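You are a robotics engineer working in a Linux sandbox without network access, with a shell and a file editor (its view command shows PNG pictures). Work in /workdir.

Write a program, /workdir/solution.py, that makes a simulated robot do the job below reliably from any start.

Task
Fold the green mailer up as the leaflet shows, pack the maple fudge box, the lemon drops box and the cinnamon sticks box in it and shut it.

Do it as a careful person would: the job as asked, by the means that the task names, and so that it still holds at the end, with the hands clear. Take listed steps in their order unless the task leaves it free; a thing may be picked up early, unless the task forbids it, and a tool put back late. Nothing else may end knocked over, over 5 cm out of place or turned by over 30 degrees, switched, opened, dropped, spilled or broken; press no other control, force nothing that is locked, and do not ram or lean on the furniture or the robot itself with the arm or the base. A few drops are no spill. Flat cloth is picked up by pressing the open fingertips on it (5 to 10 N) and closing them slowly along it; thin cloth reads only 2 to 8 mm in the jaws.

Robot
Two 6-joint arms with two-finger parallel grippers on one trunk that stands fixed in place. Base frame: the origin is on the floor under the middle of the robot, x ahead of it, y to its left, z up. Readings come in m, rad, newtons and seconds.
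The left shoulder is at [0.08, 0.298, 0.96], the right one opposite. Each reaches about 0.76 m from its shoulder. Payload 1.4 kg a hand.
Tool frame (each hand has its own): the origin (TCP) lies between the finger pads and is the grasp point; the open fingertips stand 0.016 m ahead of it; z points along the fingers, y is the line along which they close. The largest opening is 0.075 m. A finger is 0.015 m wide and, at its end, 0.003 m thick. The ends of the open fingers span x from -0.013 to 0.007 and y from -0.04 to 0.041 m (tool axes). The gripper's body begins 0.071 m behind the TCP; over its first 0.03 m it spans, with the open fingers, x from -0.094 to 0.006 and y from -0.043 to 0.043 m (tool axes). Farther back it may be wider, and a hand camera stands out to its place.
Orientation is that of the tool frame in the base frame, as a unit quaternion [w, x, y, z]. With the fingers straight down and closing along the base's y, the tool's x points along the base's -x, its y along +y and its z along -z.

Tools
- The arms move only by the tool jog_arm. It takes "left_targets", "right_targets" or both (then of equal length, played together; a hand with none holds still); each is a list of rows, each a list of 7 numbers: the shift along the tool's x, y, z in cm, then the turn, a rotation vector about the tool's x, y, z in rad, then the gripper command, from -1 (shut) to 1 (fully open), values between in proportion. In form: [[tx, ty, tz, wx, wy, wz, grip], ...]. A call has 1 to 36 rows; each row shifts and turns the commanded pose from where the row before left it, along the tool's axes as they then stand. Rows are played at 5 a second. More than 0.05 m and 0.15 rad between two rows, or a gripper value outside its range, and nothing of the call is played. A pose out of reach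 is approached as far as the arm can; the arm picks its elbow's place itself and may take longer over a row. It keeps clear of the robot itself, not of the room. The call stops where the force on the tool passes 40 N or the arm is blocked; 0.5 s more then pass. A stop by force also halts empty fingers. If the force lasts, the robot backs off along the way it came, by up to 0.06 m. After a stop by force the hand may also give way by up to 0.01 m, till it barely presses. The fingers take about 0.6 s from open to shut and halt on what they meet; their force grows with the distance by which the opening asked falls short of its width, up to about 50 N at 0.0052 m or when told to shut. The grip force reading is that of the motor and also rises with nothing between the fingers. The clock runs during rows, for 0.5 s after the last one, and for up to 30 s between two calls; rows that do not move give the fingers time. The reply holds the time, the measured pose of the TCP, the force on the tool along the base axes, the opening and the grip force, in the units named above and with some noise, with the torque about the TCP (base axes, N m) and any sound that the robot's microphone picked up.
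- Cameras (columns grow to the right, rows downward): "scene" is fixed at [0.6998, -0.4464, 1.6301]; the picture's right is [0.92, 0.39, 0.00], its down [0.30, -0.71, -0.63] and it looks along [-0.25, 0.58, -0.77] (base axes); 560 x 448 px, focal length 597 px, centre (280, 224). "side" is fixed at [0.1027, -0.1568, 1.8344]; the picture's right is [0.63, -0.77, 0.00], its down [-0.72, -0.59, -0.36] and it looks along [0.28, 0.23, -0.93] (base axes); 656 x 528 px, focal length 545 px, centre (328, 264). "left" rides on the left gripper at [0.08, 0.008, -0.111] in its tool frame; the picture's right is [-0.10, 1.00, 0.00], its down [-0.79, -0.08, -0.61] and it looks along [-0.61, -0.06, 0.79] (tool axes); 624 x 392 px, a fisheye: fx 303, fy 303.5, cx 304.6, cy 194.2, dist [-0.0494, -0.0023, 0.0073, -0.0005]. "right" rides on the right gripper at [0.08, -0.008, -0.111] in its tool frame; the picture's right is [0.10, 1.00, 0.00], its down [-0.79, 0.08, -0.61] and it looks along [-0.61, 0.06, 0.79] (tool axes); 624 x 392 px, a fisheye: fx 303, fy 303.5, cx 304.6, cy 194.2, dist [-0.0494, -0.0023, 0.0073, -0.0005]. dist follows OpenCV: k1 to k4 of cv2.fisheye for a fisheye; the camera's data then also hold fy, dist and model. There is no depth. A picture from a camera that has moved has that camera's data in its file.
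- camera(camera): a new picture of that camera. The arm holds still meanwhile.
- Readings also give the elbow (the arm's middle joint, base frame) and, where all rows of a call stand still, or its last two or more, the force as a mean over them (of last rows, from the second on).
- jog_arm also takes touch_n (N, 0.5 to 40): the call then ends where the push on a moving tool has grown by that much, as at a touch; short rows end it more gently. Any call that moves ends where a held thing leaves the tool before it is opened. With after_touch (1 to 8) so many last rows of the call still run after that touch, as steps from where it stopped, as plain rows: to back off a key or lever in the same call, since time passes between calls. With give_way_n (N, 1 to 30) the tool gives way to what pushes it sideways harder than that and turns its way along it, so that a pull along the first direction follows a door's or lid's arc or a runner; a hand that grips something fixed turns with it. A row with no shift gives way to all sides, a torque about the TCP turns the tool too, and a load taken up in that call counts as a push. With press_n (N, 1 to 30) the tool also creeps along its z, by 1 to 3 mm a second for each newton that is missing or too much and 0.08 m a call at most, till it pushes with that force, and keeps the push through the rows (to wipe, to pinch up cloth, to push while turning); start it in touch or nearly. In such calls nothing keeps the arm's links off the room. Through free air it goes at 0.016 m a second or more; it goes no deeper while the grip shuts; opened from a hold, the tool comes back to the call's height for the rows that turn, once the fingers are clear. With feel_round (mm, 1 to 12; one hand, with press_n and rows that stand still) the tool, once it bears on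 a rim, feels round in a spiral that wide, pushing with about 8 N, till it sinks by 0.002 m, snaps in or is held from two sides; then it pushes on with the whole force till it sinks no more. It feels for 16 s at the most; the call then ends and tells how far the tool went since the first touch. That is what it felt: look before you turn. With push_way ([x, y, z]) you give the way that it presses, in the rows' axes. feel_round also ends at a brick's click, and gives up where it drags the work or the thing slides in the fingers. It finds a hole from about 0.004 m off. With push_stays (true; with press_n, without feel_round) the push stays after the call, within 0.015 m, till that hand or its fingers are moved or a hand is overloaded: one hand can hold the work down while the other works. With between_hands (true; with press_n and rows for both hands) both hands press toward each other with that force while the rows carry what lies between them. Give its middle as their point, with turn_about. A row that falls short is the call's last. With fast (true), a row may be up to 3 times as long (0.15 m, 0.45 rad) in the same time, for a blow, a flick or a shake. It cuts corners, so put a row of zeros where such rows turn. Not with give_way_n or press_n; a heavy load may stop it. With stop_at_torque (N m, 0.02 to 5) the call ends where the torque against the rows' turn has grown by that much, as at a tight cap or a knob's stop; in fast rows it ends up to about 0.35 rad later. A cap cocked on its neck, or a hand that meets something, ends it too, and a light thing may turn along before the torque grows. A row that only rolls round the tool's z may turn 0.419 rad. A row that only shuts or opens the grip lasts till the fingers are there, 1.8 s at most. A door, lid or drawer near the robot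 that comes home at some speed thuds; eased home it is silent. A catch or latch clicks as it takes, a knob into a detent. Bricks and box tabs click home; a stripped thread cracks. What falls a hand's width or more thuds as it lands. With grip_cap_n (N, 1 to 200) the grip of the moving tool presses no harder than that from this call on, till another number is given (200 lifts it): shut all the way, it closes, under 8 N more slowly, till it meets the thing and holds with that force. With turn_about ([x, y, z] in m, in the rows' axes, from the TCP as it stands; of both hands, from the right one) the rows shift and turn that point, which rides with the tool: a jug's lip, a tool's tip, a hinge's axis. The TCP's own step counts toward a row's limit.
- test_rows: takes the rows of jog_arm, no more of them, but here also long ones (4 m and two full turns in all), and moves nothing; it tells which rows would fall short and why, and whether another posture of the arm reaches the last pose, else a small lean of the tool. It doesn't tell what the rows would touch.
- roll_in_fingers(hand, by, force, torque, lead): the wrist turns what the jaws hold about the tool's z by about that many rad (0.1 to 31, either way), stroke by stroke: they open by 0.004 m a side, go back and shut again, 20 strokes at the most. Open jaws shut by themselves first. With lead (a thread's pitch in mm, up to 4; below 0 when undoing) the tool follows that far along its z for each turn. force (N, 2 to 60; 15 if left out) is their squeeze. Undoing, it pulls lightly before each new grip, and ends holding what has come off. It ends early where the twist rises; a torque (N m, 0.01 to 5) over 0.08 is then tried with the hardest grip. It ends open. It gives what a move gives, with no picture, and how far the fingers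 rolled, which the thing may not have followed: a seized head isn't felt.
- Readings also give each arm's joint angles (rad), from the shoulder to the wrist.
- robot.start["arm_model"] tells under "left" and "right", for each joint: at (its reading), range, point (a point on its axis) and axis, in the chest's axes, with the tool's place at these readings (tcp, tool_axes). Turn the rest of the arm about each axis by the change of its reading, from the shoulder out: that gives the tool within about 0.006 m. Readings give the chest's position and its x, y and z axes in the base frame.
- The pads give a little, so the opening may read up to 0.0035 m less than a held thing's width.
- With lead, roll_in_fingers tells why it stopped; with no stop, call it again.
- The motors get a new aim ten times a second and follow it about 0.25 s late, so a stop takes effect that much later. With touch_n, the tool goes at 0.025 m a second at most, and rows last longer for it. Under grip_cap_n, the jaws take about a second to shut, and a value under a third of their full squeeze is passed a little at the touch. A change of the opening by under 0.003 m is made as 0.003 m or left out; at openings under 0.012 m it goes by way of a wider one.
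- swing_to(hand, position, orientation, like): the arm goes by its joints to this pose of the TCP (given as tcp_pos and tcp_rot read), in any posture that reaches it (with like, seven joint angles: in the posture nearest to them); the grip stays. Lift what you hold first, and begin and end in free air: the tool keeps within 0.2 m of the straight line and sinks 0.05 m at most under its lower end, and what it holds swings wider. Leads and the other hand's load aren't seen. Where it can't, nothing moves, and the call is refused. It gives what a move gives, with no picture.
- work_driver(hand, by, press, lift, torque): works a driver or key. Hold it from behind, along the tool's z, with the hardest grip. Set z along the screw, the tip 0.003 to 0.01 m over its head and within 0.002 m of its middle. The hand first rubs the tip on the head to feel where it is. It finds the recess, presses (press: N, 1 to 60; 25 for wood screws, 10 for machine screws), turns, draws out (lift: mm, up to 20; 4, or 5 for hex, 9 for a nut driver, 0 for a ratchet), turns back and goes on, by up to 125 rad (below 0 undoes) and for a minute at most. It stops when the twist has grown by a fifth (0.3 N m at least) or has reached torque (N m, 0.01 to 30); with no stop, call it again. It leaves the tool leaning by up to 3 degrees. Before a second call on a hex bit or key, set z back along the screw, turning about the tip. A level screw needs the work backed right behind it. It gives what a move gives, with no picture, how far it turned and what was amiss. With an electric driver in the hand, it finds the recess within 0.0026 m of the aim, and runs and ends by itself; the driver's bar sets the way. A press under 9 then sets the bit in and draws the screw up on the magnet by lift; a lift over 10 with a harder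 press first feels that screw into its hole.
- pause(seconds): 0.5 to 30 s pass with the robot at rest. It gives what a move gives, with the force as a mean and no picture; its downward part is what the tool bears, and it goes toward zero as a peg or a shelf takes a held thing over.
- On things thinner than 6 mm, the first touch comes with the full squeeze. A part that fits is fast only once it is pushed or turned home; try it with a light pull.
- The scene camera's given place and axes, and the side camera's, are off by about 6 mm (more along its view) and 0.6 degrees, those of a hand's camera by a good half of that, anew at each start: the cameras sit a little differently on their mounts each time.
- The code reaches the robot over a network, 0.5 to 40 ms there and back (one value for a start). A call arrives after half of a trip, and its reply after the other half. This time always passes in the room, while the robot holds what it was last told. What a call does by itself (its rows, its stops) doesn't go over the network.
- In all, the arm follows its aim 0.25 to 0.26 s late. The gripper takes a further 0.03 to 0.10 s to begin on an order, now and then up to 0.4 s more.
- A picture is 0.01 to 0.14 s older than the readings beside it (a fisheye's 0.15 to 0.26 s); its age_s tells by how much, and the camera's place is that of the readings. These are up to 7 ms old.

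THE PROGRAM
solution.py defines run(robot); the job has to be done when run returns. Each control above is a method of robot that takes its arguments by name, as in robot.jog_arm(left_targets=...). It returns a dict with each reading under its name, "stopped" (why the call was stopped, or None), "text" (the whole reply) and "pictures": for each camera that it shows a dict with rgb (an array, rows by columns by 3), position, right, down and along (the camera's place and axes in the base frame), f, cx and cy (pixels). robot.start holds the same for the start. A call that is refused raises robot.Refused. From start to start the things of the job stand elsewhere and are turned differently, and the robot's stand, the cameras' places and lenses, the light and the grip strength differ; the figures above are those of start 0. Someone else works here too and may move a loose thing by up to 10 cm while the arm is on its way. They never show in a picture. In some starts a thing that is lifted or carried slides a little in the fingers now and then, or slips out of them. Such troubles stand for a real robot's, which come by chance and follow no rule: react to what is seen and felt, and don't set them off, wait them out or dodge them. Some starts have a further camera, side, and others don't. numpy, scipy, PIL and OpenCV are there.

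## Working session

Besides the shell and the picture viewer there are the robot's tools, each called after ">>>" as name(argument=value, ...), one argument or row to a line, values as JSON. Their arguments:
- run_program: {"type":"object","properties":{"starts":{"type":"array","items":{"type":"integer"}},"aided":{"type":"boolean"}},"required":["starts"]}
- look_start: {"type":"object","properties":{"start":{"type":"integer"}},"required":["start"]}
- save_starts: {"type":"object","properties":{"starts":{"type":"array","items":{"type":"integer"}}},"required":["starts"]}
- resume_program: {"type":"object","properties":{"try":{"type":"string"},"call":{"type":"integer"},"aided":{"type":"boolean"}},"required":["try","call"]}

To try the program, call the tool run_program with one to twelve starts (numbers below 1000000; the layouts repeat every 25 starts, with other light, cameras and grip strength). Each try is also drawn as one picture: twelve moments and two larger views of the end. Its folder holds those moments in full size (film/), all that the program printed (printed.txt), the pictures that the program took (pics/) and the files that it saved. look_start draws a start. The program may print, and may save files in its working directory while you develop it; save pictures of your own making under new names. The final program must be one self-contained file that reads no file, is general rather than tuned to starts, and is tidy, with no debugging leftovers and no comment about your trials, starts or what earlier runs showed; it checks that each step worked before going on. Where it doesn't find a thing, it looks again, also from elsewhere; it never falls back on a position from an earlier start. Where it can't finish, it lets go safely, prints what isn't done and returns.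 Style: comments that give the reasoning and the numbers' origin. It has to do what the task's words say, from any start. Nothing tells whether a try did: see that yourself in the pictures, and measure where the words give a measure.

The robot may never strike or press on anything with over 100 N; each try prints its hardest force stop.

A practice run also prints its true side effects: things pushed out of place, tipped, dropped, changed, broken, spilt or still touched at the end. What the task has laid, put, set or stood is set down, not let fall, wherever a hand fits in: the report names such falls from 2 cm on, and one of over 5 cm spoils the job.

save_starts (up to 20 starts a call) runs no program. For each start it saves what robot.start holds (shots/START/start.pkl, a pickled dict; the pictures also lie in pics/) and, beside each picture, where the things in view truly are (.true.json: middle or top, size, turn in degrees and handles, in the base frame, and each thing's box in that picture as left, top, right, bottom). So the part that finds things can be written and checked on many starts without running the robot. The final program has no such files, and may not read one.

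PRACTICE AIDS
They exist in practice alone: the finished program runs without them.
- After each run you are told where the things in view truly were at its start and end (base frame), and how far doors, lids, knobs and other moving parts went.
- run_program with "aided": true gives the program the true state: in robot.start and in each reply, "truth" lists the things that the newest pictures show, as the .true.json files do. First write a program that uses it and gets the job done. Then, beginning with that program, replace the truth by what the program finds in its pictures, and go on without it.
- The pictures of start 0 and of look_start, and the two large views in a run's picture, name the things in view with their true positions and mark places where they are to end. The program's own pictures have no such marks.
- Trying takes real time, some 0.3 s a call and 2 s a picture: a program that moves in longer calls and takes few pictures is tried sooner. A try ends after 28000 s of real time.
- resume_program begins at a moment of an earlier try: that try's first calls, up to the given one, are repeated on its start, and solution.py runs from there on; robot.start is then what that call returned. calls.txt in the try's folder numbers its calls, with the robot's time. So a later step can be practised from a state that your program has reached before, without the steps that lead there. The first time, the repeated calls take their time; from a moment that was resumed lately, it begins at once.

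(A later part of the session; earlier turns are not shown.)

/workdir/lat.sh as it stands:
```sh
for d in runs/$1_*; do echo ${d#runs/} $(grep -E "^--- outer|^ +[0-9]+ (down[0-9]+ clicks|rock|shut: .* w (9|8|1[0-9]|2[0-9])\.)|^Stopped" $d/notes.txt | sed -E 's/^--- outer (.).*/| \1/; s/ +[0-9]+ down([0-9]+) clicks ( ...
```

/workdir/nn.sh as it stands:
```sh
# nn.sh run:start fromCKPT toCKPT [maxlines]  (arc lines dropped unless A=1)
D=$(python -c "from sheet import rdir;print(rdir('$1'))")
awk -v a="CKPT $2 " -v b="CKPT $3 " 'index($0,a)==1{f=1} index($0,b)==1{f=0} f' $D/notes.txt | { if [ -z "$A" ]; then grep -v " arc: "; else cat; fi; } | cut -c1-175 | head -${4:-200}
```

```bash
cd /workdir && sh lat.sh 078; echo ------; sh lat.sh 077; wc -l src/*
```

```text
078_start100 | L w8.7 d15c2g21 | R w9.0 d27c0g17 rock w8.5 d6c2g24 !
078_start101 | L w15.2 rock w8.6 ! d21c0g36 rock w8.6 d27c0g30 rock w8.6 d27c0g30 rock w8.6 d18c2g23 | R w9.0 d27c0g14 rock w8.6 d6c2g29
078_start102
078_start103 ! | L w8.8 ! d21c2g15 | R w17.8 rock w8.6 d27c2g14 !
078_start104 | L w8.8 ! d27c0g24 rock w8.6 d27c0g22 rock w8.6 d27c0g22 rock w8.6 d27c0g24 rock w8.4 d27c0g27 rock w8.4 d27c0g27 | L w8.4 d27c0g26 rock w8.6 d27c0g23 rock w8.4 d27c0g26 rock w8.4 d27c0g26 rock w8.6 d27c0g22 rock w8.6 d27c0g27 | L w8.4 d27c0g21 rock w8.6 d27c0g24 rock w8.4 d27c0g27 rock w8.4 d27c0g26 rock w8.4 d27c0g22 rock w8.4 d27c0g27 | L w8.4 d27c0g33 rock w8.4 d27c0g26 rock w8.4 d27c0g28 rock w8.6 d27c0g27 rock w8.4 d27c0g27 rock w8.6 d27c0g27 | L w8.4 d27c0g13 rock w8.4 d27c0g28 rock w8.4 d27c0g11 rock w8.4 d27c0g28 rock w8.6 d27c0g28 rock w8.4 d27c0g17 | L w8.4 d27c0g24 rock w8.4 d27c0g27 rock w8.4 d27c0g27 rock w8.4 d27c0g16 rock w8.4 d27c0g27 rock w8.4 d27c0g16 | L w8.4 d27c0g37 rock w8.6 d27c0g27 rock w8.4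 d27c0g30 rock w8.4 d27c0g30 rock w8.4 d27c0g30 rock w8.4 d27c0g28 | L w8.4 d27c0g13 rock w8.4 d27c0g28 rock w8.4 d27c0g28 rock w8.4 d27c0g26 rock w8.4 d27c0g26 rock w8.4 d27c0g24 | L w8.4 d27c0g13 rock w8.4 d27c0g26 rock w8.4 d27c0g26 rock w8.4 d27c0g24 rock w8.4 d27c0g25 rock w8.4 d27c0g23 | L w8.4 d27c0g25 rock w8.4 d27c0g30 rock w8.4 d27c0g12 rock w8.4 d27c0g22 rock w8.4 d27c0g24 rock w8.4 d27c0g27 | L w8.4 d27c0g26 rock w8.4 d27c0g27 rock w8.4 d27c0g26 rock w8.4 d27c0g25 rock w8.4 d27c0g10 rock w8.6 d27c0g24 | L w8.4 d27c0g12 rock w8.4 d27c0g26 rock w8.4 d27c0g26 rock w8.4 d27c0g25 rock w8.4 d27c0g9 rock w8.4 d27c0g23
078_start105 | L w8.8 d12c2g16 | R w9.4 d6c2g21
078_start106 | L w8.9 d15c2g17 | R w9.1 d6c2g13
078_start107 ! | L w8.8 d12c2g14 | R w9.0 d24c2g13
078_start108 | L w8.6 d18c2g16 | R w9.1 d27c2g14
078_start109
078_start110 ! | L w13.3 rock w8.5 d18c2g17 | R w9.2 d27c0g27 rock w8.7 d27c0g36 rock w8.7 d27c2g15
078_start111 | L w9.2 d18c2g15 | R w16.6 rock w8.7 ! d27c0g11 rock w8.5 d27c2g20
------
077_start60 ! ! | L w9.0 ! d15c2g35 | R w9.3 d27c2g22
077_start62 | L w8.9 d12c2g20 | R w9.2 d24c2g13 !
077_start67 | L w9.0 d15c2g21 | R w9.3 d21c2g18
077_start77 ! ! ! | L w17.7 rock w8.4 d15c2g17 | R w9.6 d27c0g21 ! rock w8.7 d27c0g26 ! rock w8.7 d6c2g23
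077_start79 | L w9.1 d18c2g19 | R w16.0 rock w8.7 ! d24c2g13
077_start83 | L w16.3 rock w8.2 d15c2g13 | R w8.8 d6c2g14 !
077_start84 | L w17.3 rock w8.5 d18c2g13 | R w17.9 rock w8.7 ! d27c0g15 rock w8.7 d27c2g16
077_start86 | L w9.0 d15c2g16 | R w17.7 rock w8.8 ! d21c2g13
077_start88 | L w9.0 d15c2g19 | R w9.2 d27c0g25 ! rock w9.0 d27c2g21
077_start94 | L w17.2 rock w8.6 d18c2g25 | R w17.4 rock w9.1 d27c2g24
077_start96 ! | L w8.9 d15c2g17 | R w17.5 rock w8.6 d27c0g32 ! rock w8.6 d27c0g21 ! rock w8.6 d27c2g28
077_start97 ! ! ! | L w8.8 d12c2g21 | R w9.2 d27c0g23 rock w8.6 d6c2g14
   122 src/a_arm.py
   180 src/b_move.py
    53 src/c_shape.py
   122 src/d_mailer.py
   145 src/dbg.py
   371 src/e_plan.py
   418 src/f_see.py
   149 src/f_things.py
   131 src/g_act.py
   216 src/h_jobs.py
     9 src/head.txt
   115 src/i_pack.py
    95 src/j_shut.py
   208 src/k_folds.py
   203 src/l_watch.py
   412 src/m_hands.py
   181 src/n_job.py
  3130 total
```

```bash
cd /workdir && sh nn.sh 78:109 F zz 60 | cut -c1-260
```

```text
CKPT F call 59 clock 103.2 wall 129
relocate [(['right', 'left'], 0.317, 0.203, -73, False)]
   look 62 right 1  [1 10 -1] [-2 4 1] 
  66 hold: off [1 2 -10] w 70.0 F [1 1 3]  moved [4 1 -1]
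While moving the mailer: the hand has not got hold of the mailer.
   71 see0 488/491 [] [-1 4 1]  | 
relocate [(['right', 'left'], 0.316, 0.204, -73, False)]
   look 74 right 1  [-1 -1 0] [-1 4 1] 
  79 hold: off [2 -2 -12] w 70.0 F [0 1 3] Ft [2 -5 0]  moved [4 1 -1]
While moving the mailer: the hand has not got hold of the mailer.
   84 see0 485/487 [] [-1 4 1]  | 
relocate [(['right', 'left'], 0.316, 0.204, -73, False)]
   look 87 right 1  [0 -1 0] [-1 4 0] 
  92 hold: off [2 -3 -12] w 70.0 F [0 0 2] Ft [1 -5 0]  moved [4 1 0]
While moving the mailer: the hand has not got hold of the mailer.
   97 see0 485/488 [] [-1 4 1]  | 
relocate [(['right', 'left'], 0.316, 0.204, -73, False)]
   look 100 right 1  [-1 1 0] [-2 4 1] 
  104 hold: off [1 0 -12] w 70.0 F [0 0 2]  moved [4 1 -1]
While moving the mailer: the hand has not got hold of the mailer.
   109 see0 490/491 [] [-1 4 1]  | 
relocate [(['right', 'left'], 0.316, 0.204, -73, False)]
   look 112 right 1  [0 0 0] [-2 4 1] 
  116 hold: off [2 2 -12] w 70.0 F [-1 0 3]  moved [4 1 -1]
While moving the mailer: the hand has not got hold of the mailer.
   121 see0 489/491 [] [-2 4 1]  | 
relocate [(['right', 'left'], 0.315, 0.204, -73, False)]
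   look 124 right 1  [1 1 0] [-2 4 1] 
  128 hold: off [3 -1 -12] w 70.0 F [0 0 3]  moved [4 1 -1]
While moving the mailer: the hand has not got hold of the mailer.
   133 see0 489/491 [] [-2 4 1]  | 
relocate [(['right', 'left'], 0.315, 0.204, -73, False)]
   look 137 right 1  [1 0 0] [-2 4 1] 
  141 hold: off [1 1 -12] w 70.0 F [0 1 3]  moved [4 1 -1]
While moving the mailer: the hand has not got hold of the mailer.
   146 see0 486/488 [] [-2 4 1]  | 
relocate [(['right', 'left'], 0.315, 0.204, -73, False)]
   look 150 right 1  [-1 0 0] [-1 4 1] 
  154 hold: off [2 0 -10] w 70.0 F [-1 0 3]  moved [4 1 -1]
While moving the mailer: the hand has not got hold of the mailer.
   159 see0 488/492 [] [-2 4 1]  | 
DARING True
relocate [(['right', 'left'], 0.315, 0.164, -73, False)]
   look 162 right 1  [1 1 0] [-2 4 1] 
  166 hold: off [4 1 -13] w 70.0 F [-1 1 3]  moved [4 1 -1]
While moving the mailer: the hand has not got hold of the mailer.
   171 see0 489/492 [] [-2 4 1]  | 
relocate [(['right', 'left'], 0.315, 0.164, -73, False)]
   look 174 right 1  [0 0 0] [-2 4 1] 
  178 hold: off [2 0 -12] w 70.0 F [0 0 4]  moved [4 1 -1]
While moving the mailer: the hand has not got hold of the mailer.
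   183 see0 488/491 [] [-2 4 1]  | 
relocate [(['right', 'left'], 0.315, 0.164, -73, False)]
   look 186 right 1  [0 0 0] [-2 4 1] 
  190 hold: off [0 1 -13] w 70.0 F [-1 0 3]  moved [4 1 -1]
While moving the mailer: the hand has not got hold of the mailer.
   195 see0 487/489 [] [-2 4 1]  | 
relocate [(['right', 'left'], 0.315, 0.164, -73, False)]
   look 198 right 1  [0 0 -1] [-2 4 0] 
  202 hold: off [0 0 -15] w 70.0 F [1 0 2]  moved [4 1 0]
```

```bash
cd /workdir && cat src/m_hands.py
```

```text
# --------------------------------------------------------------- handiwork
TABS = 2    # on each inner wall


class Hands(Watcher):
    """How each kind of stroke is played."""

    def grab(self, stroke, force=None):
        """Takes hold of the mailer: by a wall, or by pressing flat card on the table."""
        *before, down = stroke.steps
        self.take(stroke)
        if down.shut:
            self.settle(stroke, before[0].but(point=0.75 * before[0].point + 0.25 * down.point), 0.003)
            self.follow(stroke, before[1:], 0.015)
            self.settle(stroke, before[1])
            self.follow(stroke, [down.but(force=0 * Z)], least=6, grip_cap_n=30)
            most = min(6, most_press(stroke.hand, stroke.joints(down)))
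        else:
            self.follow(stroke, [down.but(force=0 * Z, point=down.point + 0.012 * Z)])
            self.settle(stroke, down.but(force=0 * Z, point=down.point + 0.012 * Z), 0.003)
            self.follow(stroke, [down.but(force=0 * Z, point=down.point - 0.002 * Z)])
            q = stroke.joints(down)
            most = min(24, 1.4 * most_press(stroke.hand, q), 2.6 / wrist_lever(stroke.hand, q))    # over 2.6 N m, the wrist counts as blocked
            self.eyes.flatten(down.point)
        self.holder = stroke
        for share in (1, 0.7):
            stroke.shift = -self.miss(stroke, down)
            if self.follow(stroke, [down.but(force=-share * (most if force is None else force) * Z)], least=4):
                break
        self.note('hold', stroke, down)
        if self.arms[stroke.hand].width > WALL + 0.004 if down.shut else abs(self.miss(stroke, down)[2]) > 0.01:
            self.release()
            raise Failed('the hand has not got hold of the mailer')

    def release(self):
        if self.holder:
            stroke, self.holder = self.holder, None
            *before, down = stroke.steps
            if down.shut:
                self.leave_wall(stroke, down)
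            else:
                self.follow(stroke, [down.but(force=0 * Z), *before], least=2)
                self.eyes.unflatten()

    def leave_wall(self, stroke, at):
        arm = self.arms[stroke.hand]
        arm.trim, stroke.shift = np.zeros(6), -self.miss(stroke, at)
        self.follow(stroke, [at.but(force=0 * Z, against=None)], least=2)
        p, R = arm.wanted
        self.move(stroke.hand, p, R, 0.032, least=4)
        self.move(stroke.hand, p + (TABLE + 0.125 - p[2]) * Z, step=0.02)

    def drag(self, grips, places):
        """Takes hands that hold something, each by a step of its stroke, along the places that it is to pass."""
        def go(places):
            paths = {stroke.hand: [] for stroke in grips}
            for stroke, step in grips.items():
                at, heading = to_room(stroke.place, step.point) - self.miss(stroke, step), 0 * Z
                for stroke.place in places:
                    ahead = (to_room(stroke.place, step.point) - at) * [1, 1, 0]
                    at, heading = at + ahead, ahead / max(np.linalg.norm(ahead), 0.004) if ahead.any() else heading
                    # unless the table's friction is made up for, it tips the soft wrist, and the fingers dig in
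                    friction = -TABLE_FRICTION * step.force[2] * heading @ axes_of(stroke.place)
                    paths[stroke.hand] += self.path(stroke, [step.but(force=step.force + friction)], 1)[-1:]
            return self.play(paths)
        went = go([*places, places[-1]])
        for _ in range(5):    # the joints' friction holds the arms back, too
            misses = {stroke: self.miss(stroke, step) * [1, 1, 0] for stroke, step in grips.items()}
            for stroke, step in grips.items():    #D
                self.note('slid', stroke, step)    #D
            if not went or max(map(np.linalg.norm, misses.values())) < 0.004:
                break
            for stroke, miss in misses.items():
                stroke.shift = np.clip(stroke.shift + 0.6 * miss, -0.025, 0.025)
            went = go([places[-1]] * 2)

    def slide(self, strokes, places, tilted):
        """Moves the mailer over the table, by a wall or under the pressing fingertips of one hand or both."""
        grips = {}
        for hand in set(HANDS) - {stroke.hand for stroke in strokes}:
            self.park(hand)
        try:
            for stroke in strokes:
                down = stroke.steps[-1]
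                self.grab(stroke, 0 if down.shut else DRAG_PRESS)
                grips[stroke] = down.but(force=0 * Z, point=down.point + 0.002 * Z) if down.shut else down.but(force=-DRAG_PRESS * Z)
            (self.carry if tilted else self.drag)(grips, places)
            self.eyes.moved_to(places[-1] - np.mean([self.miss(*pair) for pair in grips.items()], 0) * [1, 1, 0])
        finally:
            for stroke in grips:
                self.holder, stroke.shift = stroke, -self.miss(stroke, stroke.steps[-1])
                self.release()

    def carry(self, grips, places):
        """Drags the blank by its front wall with its right side up, and sets it down again."""
        (stroke, low), = grips.items()
        stroke.shift = np.zeros(3)
        high = low.but(point=low.point + TILT * (low.point[0] + 0.27) * Z, swing=turn(-TILT * Y) @ low.swing)
        self.settle(stroke, high, 0.003)
        self.note('lifted', stroke, high)
        self.drag({stroke: high}, places)
        self.track(stroke, [low, low], 0.008)
        self.note('lowered', stroke, low)

    def pinch_edge(self, stroke):
        """Sets one fingertip on the crease and shuts the other on the panel's edge."""
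        wide = self.rolled(stroke, 0, FULL_OPEN, 0)
        hover = wide.but(point=wide.point + 0.008 * Z)
        self.take(stroke)
        self.settle(stroke, hover)
        self.aim(stroke)
        self.settle(stroke, hover)
        for _ in range(4):    # friction leads the tip astray on its way down, but alike each time
            self.follow(stroke, [hover, wide.but(point=wide.point - 0.003 * Z)], 0.003)
            self.note('touch', stroke, wide)
            astray = self.miss(stroke, wide) * [1, 1, 0]
            if np.linalg.norm(astray) < 0.002:
                break
            stroke.shift = stroke.shift + 0.7 * astray
        stroke.shift = -self.miss(stroke, wide)
        pushes = ((0, PINCH_PRESS, -0.9), (8, PINCH_PRESS, 0.1), (18, 14, 0.1), (28, 10, 0.1), (PINCH_ROLL, 10, 0.1))
        while stroke.press > 10 and not self.allowed(stroke, [self.rolled(stroke, a, 0.07, *push) for a, *push in pushes]):
            stroke.press -= 2
        print('press', stroke.press)    #D
        # a torque sets the outer tip on the table for certain, which tells what level is; a smaller one keeps it there
        self.follow(stroke, [self.rolled(stroke, 0, FULL_OPEN, PINCH_PRESS, -0.9)] * 2, least=2)
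        hinge, axes = unit(turn_of(stroke.steps[2].swing)), axes_of(stroke.place)
        felt = turn_of(axes.T @ self.arms[stroke.hand].pose()[1] @ stroke.R.T) @ hinge
        print('felt', round(felt / DEG, 1))    #D
        stroke.R = turn(np.clip(felt, -0.07, 0.07) * hinge) @ stroke.R
        stroke.shift = -self.miss(stroke, wide)
        pressed = self.rolled(stroke, 0, FULL_OPEN, PINCH_PRESS, -0.3)
        self.follow(stroke, [pressed], least=2)
        self.follow(stroke, [pressed.but(shut=True)], least=7, grip_cap_n=9)

    def rolled(self, stroke, angle, opening, force, torque=0.0, shut=False):
        """The pinch step with the hand rolled about the crease."""
        hinge = unit(turn_of(stroke.steps[2].swing))
        return stroke.steps[1].but(opening=opening, swing=turn(angle * DEG * hinge), force=-min(force, stroke.press) * Z, torque=torque * hinge, shut=shut)

    def roll(self, stroke, press, squeeze, least):
        """Rolls the pinched panel up, slowly at first, and holds it there while its crease sets."""
        arm = self.arms[stroke.hand]
        self.note('shut', stroke, self.rolled(stroke, 0, arm.width, 0))
        stroke.shift = -self.miss(stroke, self.rolled(stroke, 0, arm.width, 0))
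        arc = [self.rolled(stroke, a, arm.width, np.interp(a, [8, 28], [press, 10]), 0.1, True)
               for a in np.arange(2, PINCH_ROLL + 1, 2)]
        for part, cap in ((arc[:4], 9), (arc[4:8], squeeze), (arc[8:16], squeeze), (arc[16:], squeeze), (arc[-1:] * 20, squeeze)):
            self.follow(stroke, part, grip_cap_n=cap)
            self.note('rolled', stroke, part[-1])
            if arm.width < least:
                stroke.shift = -self.miss(stroke, part[-1])
                opened = part[-1].but(force=0 * Z, torque=0 * Z, shut=False, opening=0.04)
                self.follow(stroke, [opened, opened.but(point=opened.point + 0.04 * Z)], 0.015, 3, grip_cap_n=200)
                raise Failed('the edge has slipped out of the pinch')

    def pinch(self, stroke, squeeze=9):
        self.pinch_edge(stroke)
        self.roll(stroke, PINCH_PRESS, squeeze, 0.045)
        self.follow(stroke, [self.rolled(stroke, PINCH_ROLL, FULL_OPEN, 0)], least=3, grip_cap_n=200)
        self.follow(stroke, stroke.steps[-1:])

    def pinch_ear(self, stroke):
        self.pinch(stroke, 18)    # the ear has to lift its wall, and the back one the whole lid

    def raise_front(self, stroke):
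        """Pinches and rolls until the wall stands so steep that the shutting jaws slide it up and take it by its faces; then folds it over."""
        arm, (*_, over, away) = self.arms[stroke.hand], stroke.steps
        self.pinch_edge(stroke)
        for _ in range(4):
            self.roll(stroke, 14, 9, CARD / 2)
            width = arm.width
            slope = np.arccos(min(1, width / 0.069)) / DEG    # of the panel in the jaws
            back, wide = kept(slope + PINCH_ROLL) - slope, min(FULL_OPEN, width + 0.008)
            self.follow(stroke, [self.rolled(stroke, a, width, 10, shut=True) for a in np.linspace(PINCH_ROLL, back, 6)])
            self.follow(stroke, [self.rolled(stroke, back, wide, 10), self.rolled(stroke, 0, wide, 10, 0.1)], least=3)
            goal = arm.width
            while 0 < goal and arm.width < goal + 0.004:
                goal = max(0.0, arm.width - 0.012)
                self.follow(stroke, [self.rolled(stroke, 0, o, 12, 0.1) for o in (arm.width / 2 + goal / 2, goal, goal)])
            if arm.width < CARD / 2:
                break
            if arm.width < 0.008:
                upright, *arc = (self.rolled(stroke, a, CARD, 8, shut=True).but(point=over.point) for a in np.linspace(0, OVER_ROLL, 5))
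                self.note('faces', stroke, upright)
                stroke.shift = -self.miss(stroke, upright)
                self.follow(stroke, arc, least=2)
                self.wait(4)
                self.note('over', stroke, over)
                self.follow(stroke, [*arc[-2::-1], upright])
                break
        self.follow(stroke, [away.but(back=0, opening=max(away.opening, min(FULL_OPEN, arm.width + 0.01)))], least=4, grip_cap_n=200)
        self.follow(stroke, [away.but(opening=arm.opening)], 0.02)

    def bear(self, stroke, arc, most):
        """Follows an arc under load and holds its end for as long as a crease takes to set."""
        arm = self.arms[stroke.hand]
        free = arm.trim
        self.advance(stroke, arc, most)
        for k in range(8):
            self.track(stroke, arc[-1:], most=most)
            self.wait(0.5)
            if k >= 3 and np.linalg.norm(self.miss(stroke, arc[-1])) < 0.004:
                break
        self.note(f'peak{k}', stroke, arc[-1])
        self.wait(2)
        arm.trim = free

    def push(self, stroke, most=1.5):
        _, start, *arc, ease, rest, end, away = stroke.steps
        self.take(stroke)
        self.settle(stroke, start, 0.003)
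        self.bear(stroke, arc, most)
        self.follow(stroke, [ease, rest, end])
        self.follow(stroke, [away], 0.02)

    def swing(self, stroke, most=1.0):
        _, start, grip, *arc, ease, rest, opened, away = stroke.steps
        self.take(stroke)
        self.settle(stroke, start, 0.003)
        self.follow(stroke, [grip], least=5, grip_cap_n=200)
        self.note('grip', stroke, grip)
        self.bear(stroke, arc, most)
        self.follow(stroke, [ease, rest])
        self.follow(stroke, [opened, away], least=4)

    def push_over(self, stroke):
        self.push(stroke, 2.5)    # near flat, a wall takes about 0.9 N m

    def swing_over(self, stroke):
        self.swing(stroke, 2.5)

    def nudge(self, stroke):
        _, start, *arc, end, away = stroke.steps
        self.take(stroke)
        self.settle(stroke, start, 0.003)
        self.advance(stroke, arc + arc[-1:] * 2)    # each repeat makes up for more of the joints' friction
        self.note('nudged', stroke, arc[-1])
        self.follow(stroke, [end, away], 0.012)

    def roll_strip(self, stroke):
        """Rolls a side strip up over the ears and presses it home."""
        _, down, start, *arc, _ = stroke.steps
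        arm = self.arms[stroke.hand]
        self.take(stroke)
        self.follow(stroke, [start])
        if down.force.any():    # the gap under the strip is narrow, so the height is taken from the table itself
            self.follow(stroke, [down], least=4)
            stroke.shift = (finger_points(*arm.pose(), arm.width)[:, 2].min() - TABLE) * Z
            print('table', stroke.shift[2].round(4))    #D
        self.settle(stroke, start)
        held = self.arms[self.holder.hand].pose()[0]
        for part, seconds in ((arc[:3], 0.5), (arc[3:7], 3), (arc[7:10], 0.5), (arc[10:], 0.5)):
            stroke.shift[:2] = (self.arms[self.holder.hand].pose()[0] - held)[:2]    # the holding arm gives way, and the mailer with it
            self.advance(stroke, part, grip_cap_n=40)
            self.wait(seconds)
        shut, latched = arc[-1].but(shut=True), 0
        for k in range(9):
            self.follow(stroke, [shut], least=6, grip_cap_n=40)
            self.note('shut', stroke, shut)
            if arm.width < WALL - 0.002:    # no ear is between the two walls
                break
            if arm.width < WALL + 0.002:
                self.latch(stroke, shut, latched % 2 == 0)
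                latched += 1
            if self.clicks >= TABS or latched == 6:
                break
            self.squeeze_anew(stroke, shut, min(0.006 + 0.003 * k, 0.015))
        self.leave_wall(stroke, shut)
        if self.clicks < TABS:
            raise Failed('the inner wall has not gone home')

    def squeeze_anew(self, stroke, shut, deeper):
        """The inner wall's edge has caught on the floor. A hand that leans inward pushes it with the fingertip, low down, and lifts it as it comes upright."""
        arm, side = self.arms[stroke.hand], np.sign(shut.point[0])
        arm.trim, width = np.zeros(6), arm.width

        def at(lean, play):
            return shut.but(point=shut.point + [side * (WALL - width - play), 0, -deeper], opening=width + 2 * play, against=None,
                            shut=not play, swing=turn(side * lean * DEG * Y) @ shut.swing)
        self.follow(stroke, [at(0, 0.005), at(-7, 0.005)], least=3)
        self.follow(stroke, [at(-7, 0)], least=5, grip_cap_n=40)
        self.note('rock', stroke, at(-7, 0))

    def latch(self, stroke, shut, lightly):
        """Sliding down the wall in a light grip, the inner finger drags the two tabs into their slots; each clicks.

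        The wall grows 0.001 m thicker as they go in. Jaws that are asked for 0.008 m allow that, and then press with about 15 N."""
        grip = shut.but(shut=False, opening=0.008) if lightly else shut
        self.follow(stroke, [shut.but(shut=False, opening=WALL + 0.006)], least=3)
        self.follow(stroke, [grip], least=7, grip_cap_n=14)
        self.note(f'light {lightly} g {self.reply[stroke.hand+"_grip_force"]}', stroke, shut)
        for depth in np.arange(0.006, 0.028, 0.003):
            if self.clicks >= TABS or not self.track(stroke, [grip.but(point=grip.point - depth * Z, force=-4 * Z)], most=2):
                break
        self.note(f'down{depth*1000:.0f} clicks {self.clicks} g {self.reply[stroke.hand+"_grip_force"]}', stroke, shut)
        if self.clicks < TABS:    # takes the push off where the hand stands, lest it lift the mailer
            self.arms[stroke.hand].trim = np.zeros(6)
            self.follow(stroke, [grip.but(point=grip.point - (self.miss(stroke, grip) + stroke.shift)[2] * Z)], least=2)

    def shut(self, stroke):
        """A hand that lags by 0.02 m has a wing or the tuck caught on a wall, and backs out rather than force it."""
        _, start, *arc, away = stroke.steps
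        arm = self.arms[stroke.hand]
        self.take(stroke)
        self.settle(stroke, start, 0.003)
        free = arm.trim
        self.advance(stroke, arc[:-12], lag=0.02)
        for step in [*arc[-12:], arc[-1], arc[-1]]:    # once the tuck is folded, backing out would pull the lid open
            went = self.track(stroke, [step], 0.008)
            self.note('arc', stroke, step)
            if not went:
                break
        self.wait(4)
        self.note('pressed', stroke, arc[-1])
        arm.trim = free
        self.follow(stroke, [away])

    def draw_box(self, stroke, shifts, box):
        """Slides a box over what it lies on, under pressing fingertips."""
        above, down = stroke.steps
        light = down.but(force=0 * Z)
        self.begin(stroke)
        self.aim_at(box, stroke)
        self.settle(stroke, light.but(point=down.point + 0.012 * Z), 0.003)
        self.follow(stroke, [light.but(point=down.point - 0.002 * Z), down], least=3)
        self.drag({stroke: down}, stroke.place + shifts)
        stroke.shift = -self.miss(stroke, down)
        self.follow(stroke, [light, above], least=2)
        self.put(box, stroke.place)

    def lift_box(self, stroke, box):
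        """The open fingers feel for the top that the box lies on, since heights are known to 0.005 m only; then they take it across its width."""
        above, low = stroke.steps
        arm = self.arms[stroke.hand]
        self.begin(stroke)
        self.aim_at(box, stroke)
        outward = np.sign((stroke.place - BASE[stroke.hand])[:2] @ axes_of(stroke.place)[:2, 0])
        while stroke.joints(low)[2] < 0.7 and outward * stroke.tip @ stroke.R[0] < FAR_GRIP / 1000 - 0.003:
            stroke.tip = stroke.tip + 0.003 * outward * stroke.R[0]    # a stretched arm sags, so it takes the box nearer its near end
        print('    along', round(stroke.tip @ stroke.R[0] * 1000), 'elbow', stroke.joints(low)[2].round(2))    #D
        self.settle(stroke, low.but(point=low.point + 0.02 * Z))
        touching, trim = low.but(point=low.point - (GRIP_HEIGHT + 0.003) * Z, force=-2 * Z), arm.trim
        self.follow(stroke, [touching], 0.004)
        self.note('touch', stroke, low)
        stroke.shift = (finger_points(*arm.pose(), arm.width)[:, 2].min() - box.bottom) * Z
        print('    height', round(stroke.shift[2] * 1000))    #D
        if stroke.shift[2] > 0.7 * BOX_HEIGHT:
            self.follow(stroke, [above], 0.012)
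            raise Failed('a finger has come down on it')
        if not self.settle(stroke, low, 0.003):    # far out, the shoulder's friction leaves the height open by 0.01 m; the board does not
            arm.trim, stroke.shift, low = trim, np.zeros(3), touching
            self.follow(stroke, [low], 0.004, 2)
        self.follow(stroke, [low.but(shut=True)], least=6, grip_cap_n=20)    # holds a box by its very end without crushing it
        self.note('shut', stroke, low)
        held = abs(arm.width - box.width) < 0.006
        self.follow(stroke, [low.but(shut=held)] * (1 if held else 3) + [above.but(shut=held)], 0.012)
        self.holds(arm, box)
        arm.carried = box.points @ stroke.R + stroke.tip
        del self.room.blocks[box.name]

    def holds(self, arm, box):
        if abs(arm.width - box.width) > 0.006:    # the pads give by up to 0.0035 m
            raise Failed('it is not in the jaws')

    def unload(self, stroke, box):
        """After trouble, a box that is still in the jaws goes back to where this stroke took it."""
        arm = self.arms[stroke.hand]
        if arm.carried is None:
            return
        try:
            self.holds(arm, box)
            stroke.shift = np.zeros(3)
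            self.set_box(stroke, box)
        except Failed as trouble:
            print(f'While putting the {box.name} box back: {trouble}.')
            box.place = np.r_[arm.pose()[0][:2], box.place[2]]
            if abs(arm.width - box.width) < 0.006:
                self.lower_load(stroke.hand)
            arm.carried = None

    def set_box(self, stroke, box):
        """The jaws open only once the box is pressed lightly on what is to bear it, so it never falls."""
        arm, free = self.arms[stroke.hand], stroke.steps
        *above, low = stroke.steps = [step.but(shut=True) for step in free]
        self.begin(stroke)
        if low.mailer:    # a box that lies over 0.012 m off the middle is in the way of a wing
            score, shift = fit_held(self.aim(stroke), box, stroke)
            print('    held', round(score, 2), shift * 1000)    #D
            stroke.shift_load(0.8 * shift[0] * (score > 0.15))    # not in full, since the fit itself errs by about 0.004 m
        self.settle(stroke, above[0])
        self.holds(arm, box)
        self.track(stroke, [*above[1:], low.but(point=low.point + 0.006 * Z)], 0.01, 3)
        self.follow(stroke, [low.but(point=low.point - 0.004 * Z, force=-2 * Z)], 0.004, 3)
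        self.note('down', stroke, low)
        stroke.shift, arm.trim, arm.carried = -self.miss(stroke, low), np.zeros(6), None
        self.follow(stroke, [low], least=2)
        self.follow(stroke, [free[-1]], least=4)
        self.follow(stroke, free[-2::-1], 0.012)
        self.put(box, np.r_[to_room(stroke.place, low.point)[:2], stroke.place[2]])

    def lower_load(self, hand):
        """Sets a box that is still in the jaws down on whatever lies under it."""
        arm = self.arms[hand]
        if arm.carried is not None:
            p, R = arm.pose()
            self.move(hand, p + (TABLE - (p + arm.carried @ R.T)[:, 2].min()) * Z, R, step=0.005, touch_n=6)
            self.move(hand, opening=FULL_OPEN, least=4)
            self.move(hand, p + 0.02 * Z, R, step=0.01)
            arm.carried = None
```

```bash
cd /workdir && cat src/g_act.py src/n_job.py
```

```text
# ------------------------------------------------------------------ acting
class Worker(Body):
    """Moves the arms through the room and plays planned strokes."""

    def __init__(self, robot):
        super().__init__(robot)
        self.room, self.eyes = Room(self.keep_in_touch), Tracker(self.arms)
        self.cameras = list(robot.start['pictures'])
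        self.holder = None    # the stroke by which a hand holds the mailer

    @property
    def mailer(self):
        return self.eyes.mailer

    def bulk(self, hand):
        return arm_bulk(hand, self.arms[hand].joints(), self.arms[hand].width)

    def free_hands(self):
        return [other(self.holder.hand)] if self.holder else HANDS

    def travel(self, hand, q, opening=None):
        """Takes an arm through free air to a posture, and checks that it has got there."""
        arm = self.arms[hand]
        opening = arm.opening if opening is None else opening
        for _ in range(3):    # where a row falls short, the way is planned anew from there
            if arm.lost:
                self.recover(hand)
            way = route(self.room, hand, inverse(hand, *arm.wanted), q, max(opening, arm.width), self.mailer, self.bulk(other(hand)), arm.carried)
            arm.trim = np.zeros(6)
            went = self.play({hand: [(*forward(hand, x)[:2], opening, NO_FORCE) for x in way]})
            if self.stopped:
                raise Failed(f'the {hand} arm was stopped on its way')
            if np.linalg.norm(arm.pose()[0] - arm.wanted[0]) < 0.04 if went else np.abs(arm.joints() - q).max() < 0.08:
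                return
            arm.lost |= went
        raise Failed(f'the {hand} arm has not arrived')

    def park(self, hand):
        if np.abs(self.arms[hand].q_read - PARK[hand]).max() > 0.2:
            self.travel(hand, PARK[hand])

    def begin(self, stroke):
        """Brings the hand to the first step of a stroke; the other arm makes way if it has to."""
        hand, first = stroke.hand, stroke.steps[0]
        if not self.holder and apart(stroke.bulk(), self.bulk(other(hand))) < 0.06:
            self.park(other(hand))
        self.travel(hand, stroke.joints(first), 0.0 if first.shut else first.opening)

    def path(self, stroke, steps, pace, least=1, evenly=False):
        arm, path, axes = self.arms[stroke.hand], [], turn(stroke.place[2] * Z)
        for step in steps:
            p, R = stroke.pose(step)
            force = axes @ step.force
            wrench = np.r_[force, np.cross(to_room(stroke.place, step.point) - p, force) + axes @ step.torque]
            path += arm.line(p + stroke.shift, R, 0.0 if step.shut else step.opening, wrench, pace, least, path[-1] if path else None, evenly)
        return path

    def follow(self, stroke, steps, pace=0.008, least=1, **options):
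        return self.play({stroke.hand: self.path(stroke, steps, pace, least)}, **options)

    def allowed(self, stroke, steps):
        """Whether the robot would play these steps in full. A push is asked for as a pose that may lie too near the trunk."""
        arm = copy.copy(self.arms[stroke.hand])
        rows = [row for waypoint in self.path(stroke, steps, 1) for row in arm.rows(*waypoint)]
        return stroke.hand + ' hand would fall short' not in self.robot.test_rows(**{stroke.hand + '_targets': rows[:36]})

    def miss(self, stroke, step):
        """How far the stroke's tool point is from where a step has it, in the base frame."""
        tip = stroke.tip * [1, step.opening / 2, 1]
        (p0, R0), (p1, R1) = self.arms[stroke.hand].pose(), stroke.pose(step)
        return p1 + R1 @ tip - p0 - R0 @ tip

    def settle(self, stroke, step, within=0.002):
        """Brings the tool point home in free air, against the joints' friction. Tells whether it has got there."""
        for _ in range(5):
            self.follow(stroke, [step, step])    # the wrist takes a moment longer to come to rest
            if np.linalg.norm(self.miss(stroke, step) + stroke.shift) < within:
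                return True
            self.arms[stroke.hand].correct(0.6)
        return False

    def track(self, stroke, steps, pace=0.006, rows=2, most=1.0, **options):
        """Follows steps in short calls, making up after each for what the load held the arm back."""
        path = self.path(stroke, steps, pace, 1, True)
        for k in range(0, len(path), rows):
            # card that gives way between the jaws counts as a lost load, which is no reason to give up
            if not self.play({stroke.hand: path[k:k + rows]}, **options) and 'held thing' not in str(self.stopped):
                return False
            self.arms[stroke.hand].correct(0.6, most)
        return True

    def advance(self, stroke, arc, most=1.0, lag=1.0, **options):
        """Follows a stroke's own steps under load. A hand that is stopped, or held back too far, backs out the way it came."""
        for step in arc:
            went = self.track(stroke, [step], 0.008, most=most, **options)
            self.note('arc', stroke, step)
            if not went or np.linalg.norm(self.miss(stroke, step) + stroke.shift) > lag:
                passed = stroke.steps[:stroke.steps.index(step)]
                nearest = np.argmin([np.linalg.norm(self.miss(stroke, s)) for s in passed])
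                self.arms[stroke.hand].trim = np.zeros(6)
                self.follow(stroke, [s.but(force=0 * Z, torque=0 * Z) for s in passed[max(nearest, 1)::-1]], least=2)
                raise Failed('the hand was held up')

    def views(self, cameras):
        if set(cameras) & set(HANDS):
            self.wait(0.5)    # a hand camera's picture is up to 0.26 s old
        self.eyes.follow_arms()
        return [View(name, self.picture(name), self.arms, self.eyes.state) for name in cameras if name in self.cameras]

    def view_from(self, hands, target, distances, aim=0.3, slant=0.0):
        """Brings a hand's camera to look at a point, so many rad beyond its own fingertips. Gives that hand, if any has room."""
        options = np.tile(spread(-Z, 50, 12, 12), (len(distances), 1, 1))
        sight = turn([0, aim, 0]) @ unit(-LENS * [1, 0, 1])
        tips = LENS * [1, 0, 1] + np.repeat(distances, len(options) // len(distances))[:, None] * sight
        step, strokes = Step(target, FULL_OPEN, self.mailer), []
        for hand in hands:
            effort = 0.0005 * np.abs(inverse(hand, *step.pose(options, tips)) - self.arms[hand].q_read).sum(1)
            job = Job([step], options, tips, effort + slant * (1 + (options @ sight)[:, 2]))
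            strokes += best_strokes(self.room, [job], hand, np.zeros(3), self.bulk(other(hand)) if self.holder else None)
        for stroke in sorted(strokes, key=lambda s: -s.score):
            try:
                self.begin(stroke)
                return stroke.hand
            except Failed as trouble:
                print(f'While taking the camera round: {trouble}.')
        return None

    def note(self, *a):    #D
        pass    #D


# ------------------------------------------------------------------ the job
class Packer(Hands):
    """The steps of the job. Each is looked at afterwards, and tried anew where it has not worked."""

    chance = np.random.default_rng(0)

    def relocate(self, search, things, pressed=False):
        """Slides the mailer to the first place that a search offers and to which there is a way."""
        for _ in range(4):
            self.release()
            legs = plan_slide(self.room, self.mailer, search, things, pressed)
            if legs is None:
                break
            print('relocate', [([s.hand for s in S], *way[-1][:2].round(3).tolist(), round(way[-1][2] / DEG), t) for S, way, t in legs])    #D
            try:
                for strokes, way, tilted in legs:
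                    self.slide(strokes, way, tilted)
                    self.review(strokes[-1].hand, {})
                return True
            except Failed as trouble:
                print(f'While moving the mailer: {trouble}.')
                self.review(strokes[-1].hand, {})
        return False

    def dare(self):
        """From now on, plans with smaller margins. Tells whether that is new."""
        new, self.room.daring = not self.room.daring, DARING
        print('DARING', new)    #D
        return new

    def make_room_for(self, folds):
        """One place for all these folds if there is any, else one for the first few."""
        counts = sorted({min(len(folds), n) for n in (99, 5, 3, 1)}, reverse=True)
        while not any(self.relocate(folding_places, folds[:n], pressed) for pressed in (False, True)[int(self.mailer.flat()):] for n in counts):
            if not self.dare():
                raise NoPlace(f'there is no place at which the {folds[0].name} can be folded')

    def review(self, hand, result):
        """Inspects the mailer; if it is not made out, once more with both hands out of the way."""
        try:
            self.inspect(hand, result)
        except Failed as trouble:
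            print(f'While looking: {trouble}.')
            self.hands_off()
            self.inspect(other(hand), result)

    def ready(self, fold, tries):
        """Gives a stroke for a fold, if there is one here; the other hand then holds the mailer, if that is needed."""
        def jobs():    # after some tries, the next best strokes get their turn
            found = fold.jobs(self.mailer.placed())
            for job in found:
                job.cost = job.cost + self.chance.uniform(0, 0.002 * max(tries - 2, 0))
            return found
        if self.holder and fold.holds and other(self.holder.hand) in fold.hands:
            rest = self.bulk(self.holder.hand)
            for stroke in best_strokes(self.room, jobs(), other(self.holder.hand), self.mailer.place, rest, 3):
                if apart(stroke.bulk(), rest) > 0.012:
                    return stroke
        self.release()
        _, stroke, hold = best_pair(self.room, jobs(), fold.holds and fold.holds(self.mailer.placed()), self.mailer.place, fold.hands)
        if hold:
            self.park(stroke.hand)
            self.grab(hold)
        return stroke

    def make(self, fold, later):
        """Works on a crease until the pictures show it folded and, if it locks, until it has been heard to."""
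        loose, self.clicks = False, 0
        for tries in range(13):
            if fold.done(self.mailer, tries) and not loose:
                return
            if tries == 12:
                raise Failed(f'the {fold.name} does not stay folded')
            stroke, result = None, {}
            try:
                stroke = self.ready(fold, tries)
                if not stroke:
                    self.make_room_for([fold, *later])
                    continue
                print(f'--- {fold.name} {fold.act} {stroke.hand} {stroke.score * 1000:.0f}')    #D
                result, loose = fold.result, fold.locks
                getattr(self, fold.act)(stroke)
                loose = False
            except NoPlace:
                raise
            except Failed as trouble:
                print(f'While folding the {fold.name}: {trouble}.')
                result = {} if isinstance(trouble, Moved) else result
                if loose and result:    # a strip that looked folded may have sprung open, to about 55 degrees at each crease
                    self.eyes.expect({name: 55 for name in SUBTREE[fold.name] if self.mailer.angle(name) > 55}, 8)
            self.review(stroke.hand if stroke else self.free_hands()[0], result)
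            if fold.done(self.mailer, tries) and not loose:    # what a fold does to the other creases is surer than a poor view of them
                others = {name: angle for name, angle in result.items() if 'ear' in name != fold.name and abs(self.mailer.angle(name) - angle) > 12}
                self.eyes.expect(*((fold.result, 1) if fold.locks else (others, 4)))

    def fold_all(self, folds):
        self.make_room_for(folds)
        for k, fold in enumerate(folds):
            self.make(fold, folds[k + 1:])
        self.release()

    def free(self, box):
        """Draws a box clear of whatever keeps the fingers from it."""
        plan = plan_freeing(self.room, self.mailer, box)
        if plan:
            print('--- free', box.name, plan[0].hand, plan[1][-1])    #D
            try:
                self.draw_box(*plan, box)
            except Failed as trouble:
                print(f'While drawing the {box.name} box clear: {trouble}.')
            self.locate(box)
        return bool(plan)

    def pack(self, box, level):
        """Works on a box until the pictures show it inside the mailer."""
        for _ in range(10):
            plan = Transfer(self.mailer, box, level).plan(self.room, self.mailer)
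            if not plan:
                moves = (self.relocate(packing_places, self.boxes[:n]) for n in range(len(self.boxes), level, -1))
                if not (self.free(box) or any(moves) or self.dare()):
                    break
                continue
            fetch, put = plan
            print(f'--- {box.name} {fetch.hand} {fetch.score * 1000:.0f}', put.steps[0].mailer is not None)    #D
            try:
                self.lift_box(fetch, box)
                put.shift_load((fetch.tip - put.tip) @ put.R[0])
                self.set_box(put, box)
            except Failed as trouble:
                print(f'While packing the {box.name} box: {trouble}.')
                self.unload(fetch, box)
            self.review(fetch.hand, {})
            self.locate(box)
            if box.packed:
                return
        raise Failed(f'the {box.name} box is not in the mailer')

    def prepare_packing(self):    #D
        for box in self.boxes:    #D
            self.locate(box)    #D
        self.relocate(packing_places, self.boxes)    #D

    def pack_all(self):
        for box in self.boxes:
            self.locate(box)
        self.relocate(packing_places, self.boxes)
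        for level, box in enumerate(self.boxes):
            self.pack(box, level)

    def shut_lid(self):
        self.fold_all(LID)
        for hand in HANDS:
            self.park(hand)
        self.wait(3)    # a lid that is not held by its tuck comes up again
        self.review(HANDS[0], {'lid': self.mailer.angle('lid')})
        self.make(LID[-1], [])

    def hands_off(self):
        """Lets go of everything and takes both hands away."""
        for act in (self.release, *(functools.partial(step, hand) for step in (self.lower_load, self.park) for hand in HANDS)):
            try:
                act()
            except Failed as trouble:
                print(f'While taking the hands away: {trouble}.')


def run(robot):
    packer = Packer(robot)
    steps = [('finding the things', packer.survey), ('calibrating the hands', packer.calibrate),
             ('raising the front wall', lambda: packer.fold_all(FRONT)), ('folding the walls', lambda: packer.fold_all(WALLS)),
             ('folding the right side', lambda: packer.fold_all(RIGHT_SIDE)), ('packing the boxes', packer.pack_all), ('shutting the lid', packer.shut_lid)]
    try:
        while steps:
            steps[0][1]()
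            del steps[0]
        print('The mailer is folded, packed and shut.')
    except Exception as trouble:    # whatever it is, the hands still have to let go
        print(f'Stopped, since {trouble}. Not done: {", ".join(name for name, _ in steps)}.')
    packer.hands_off()
```

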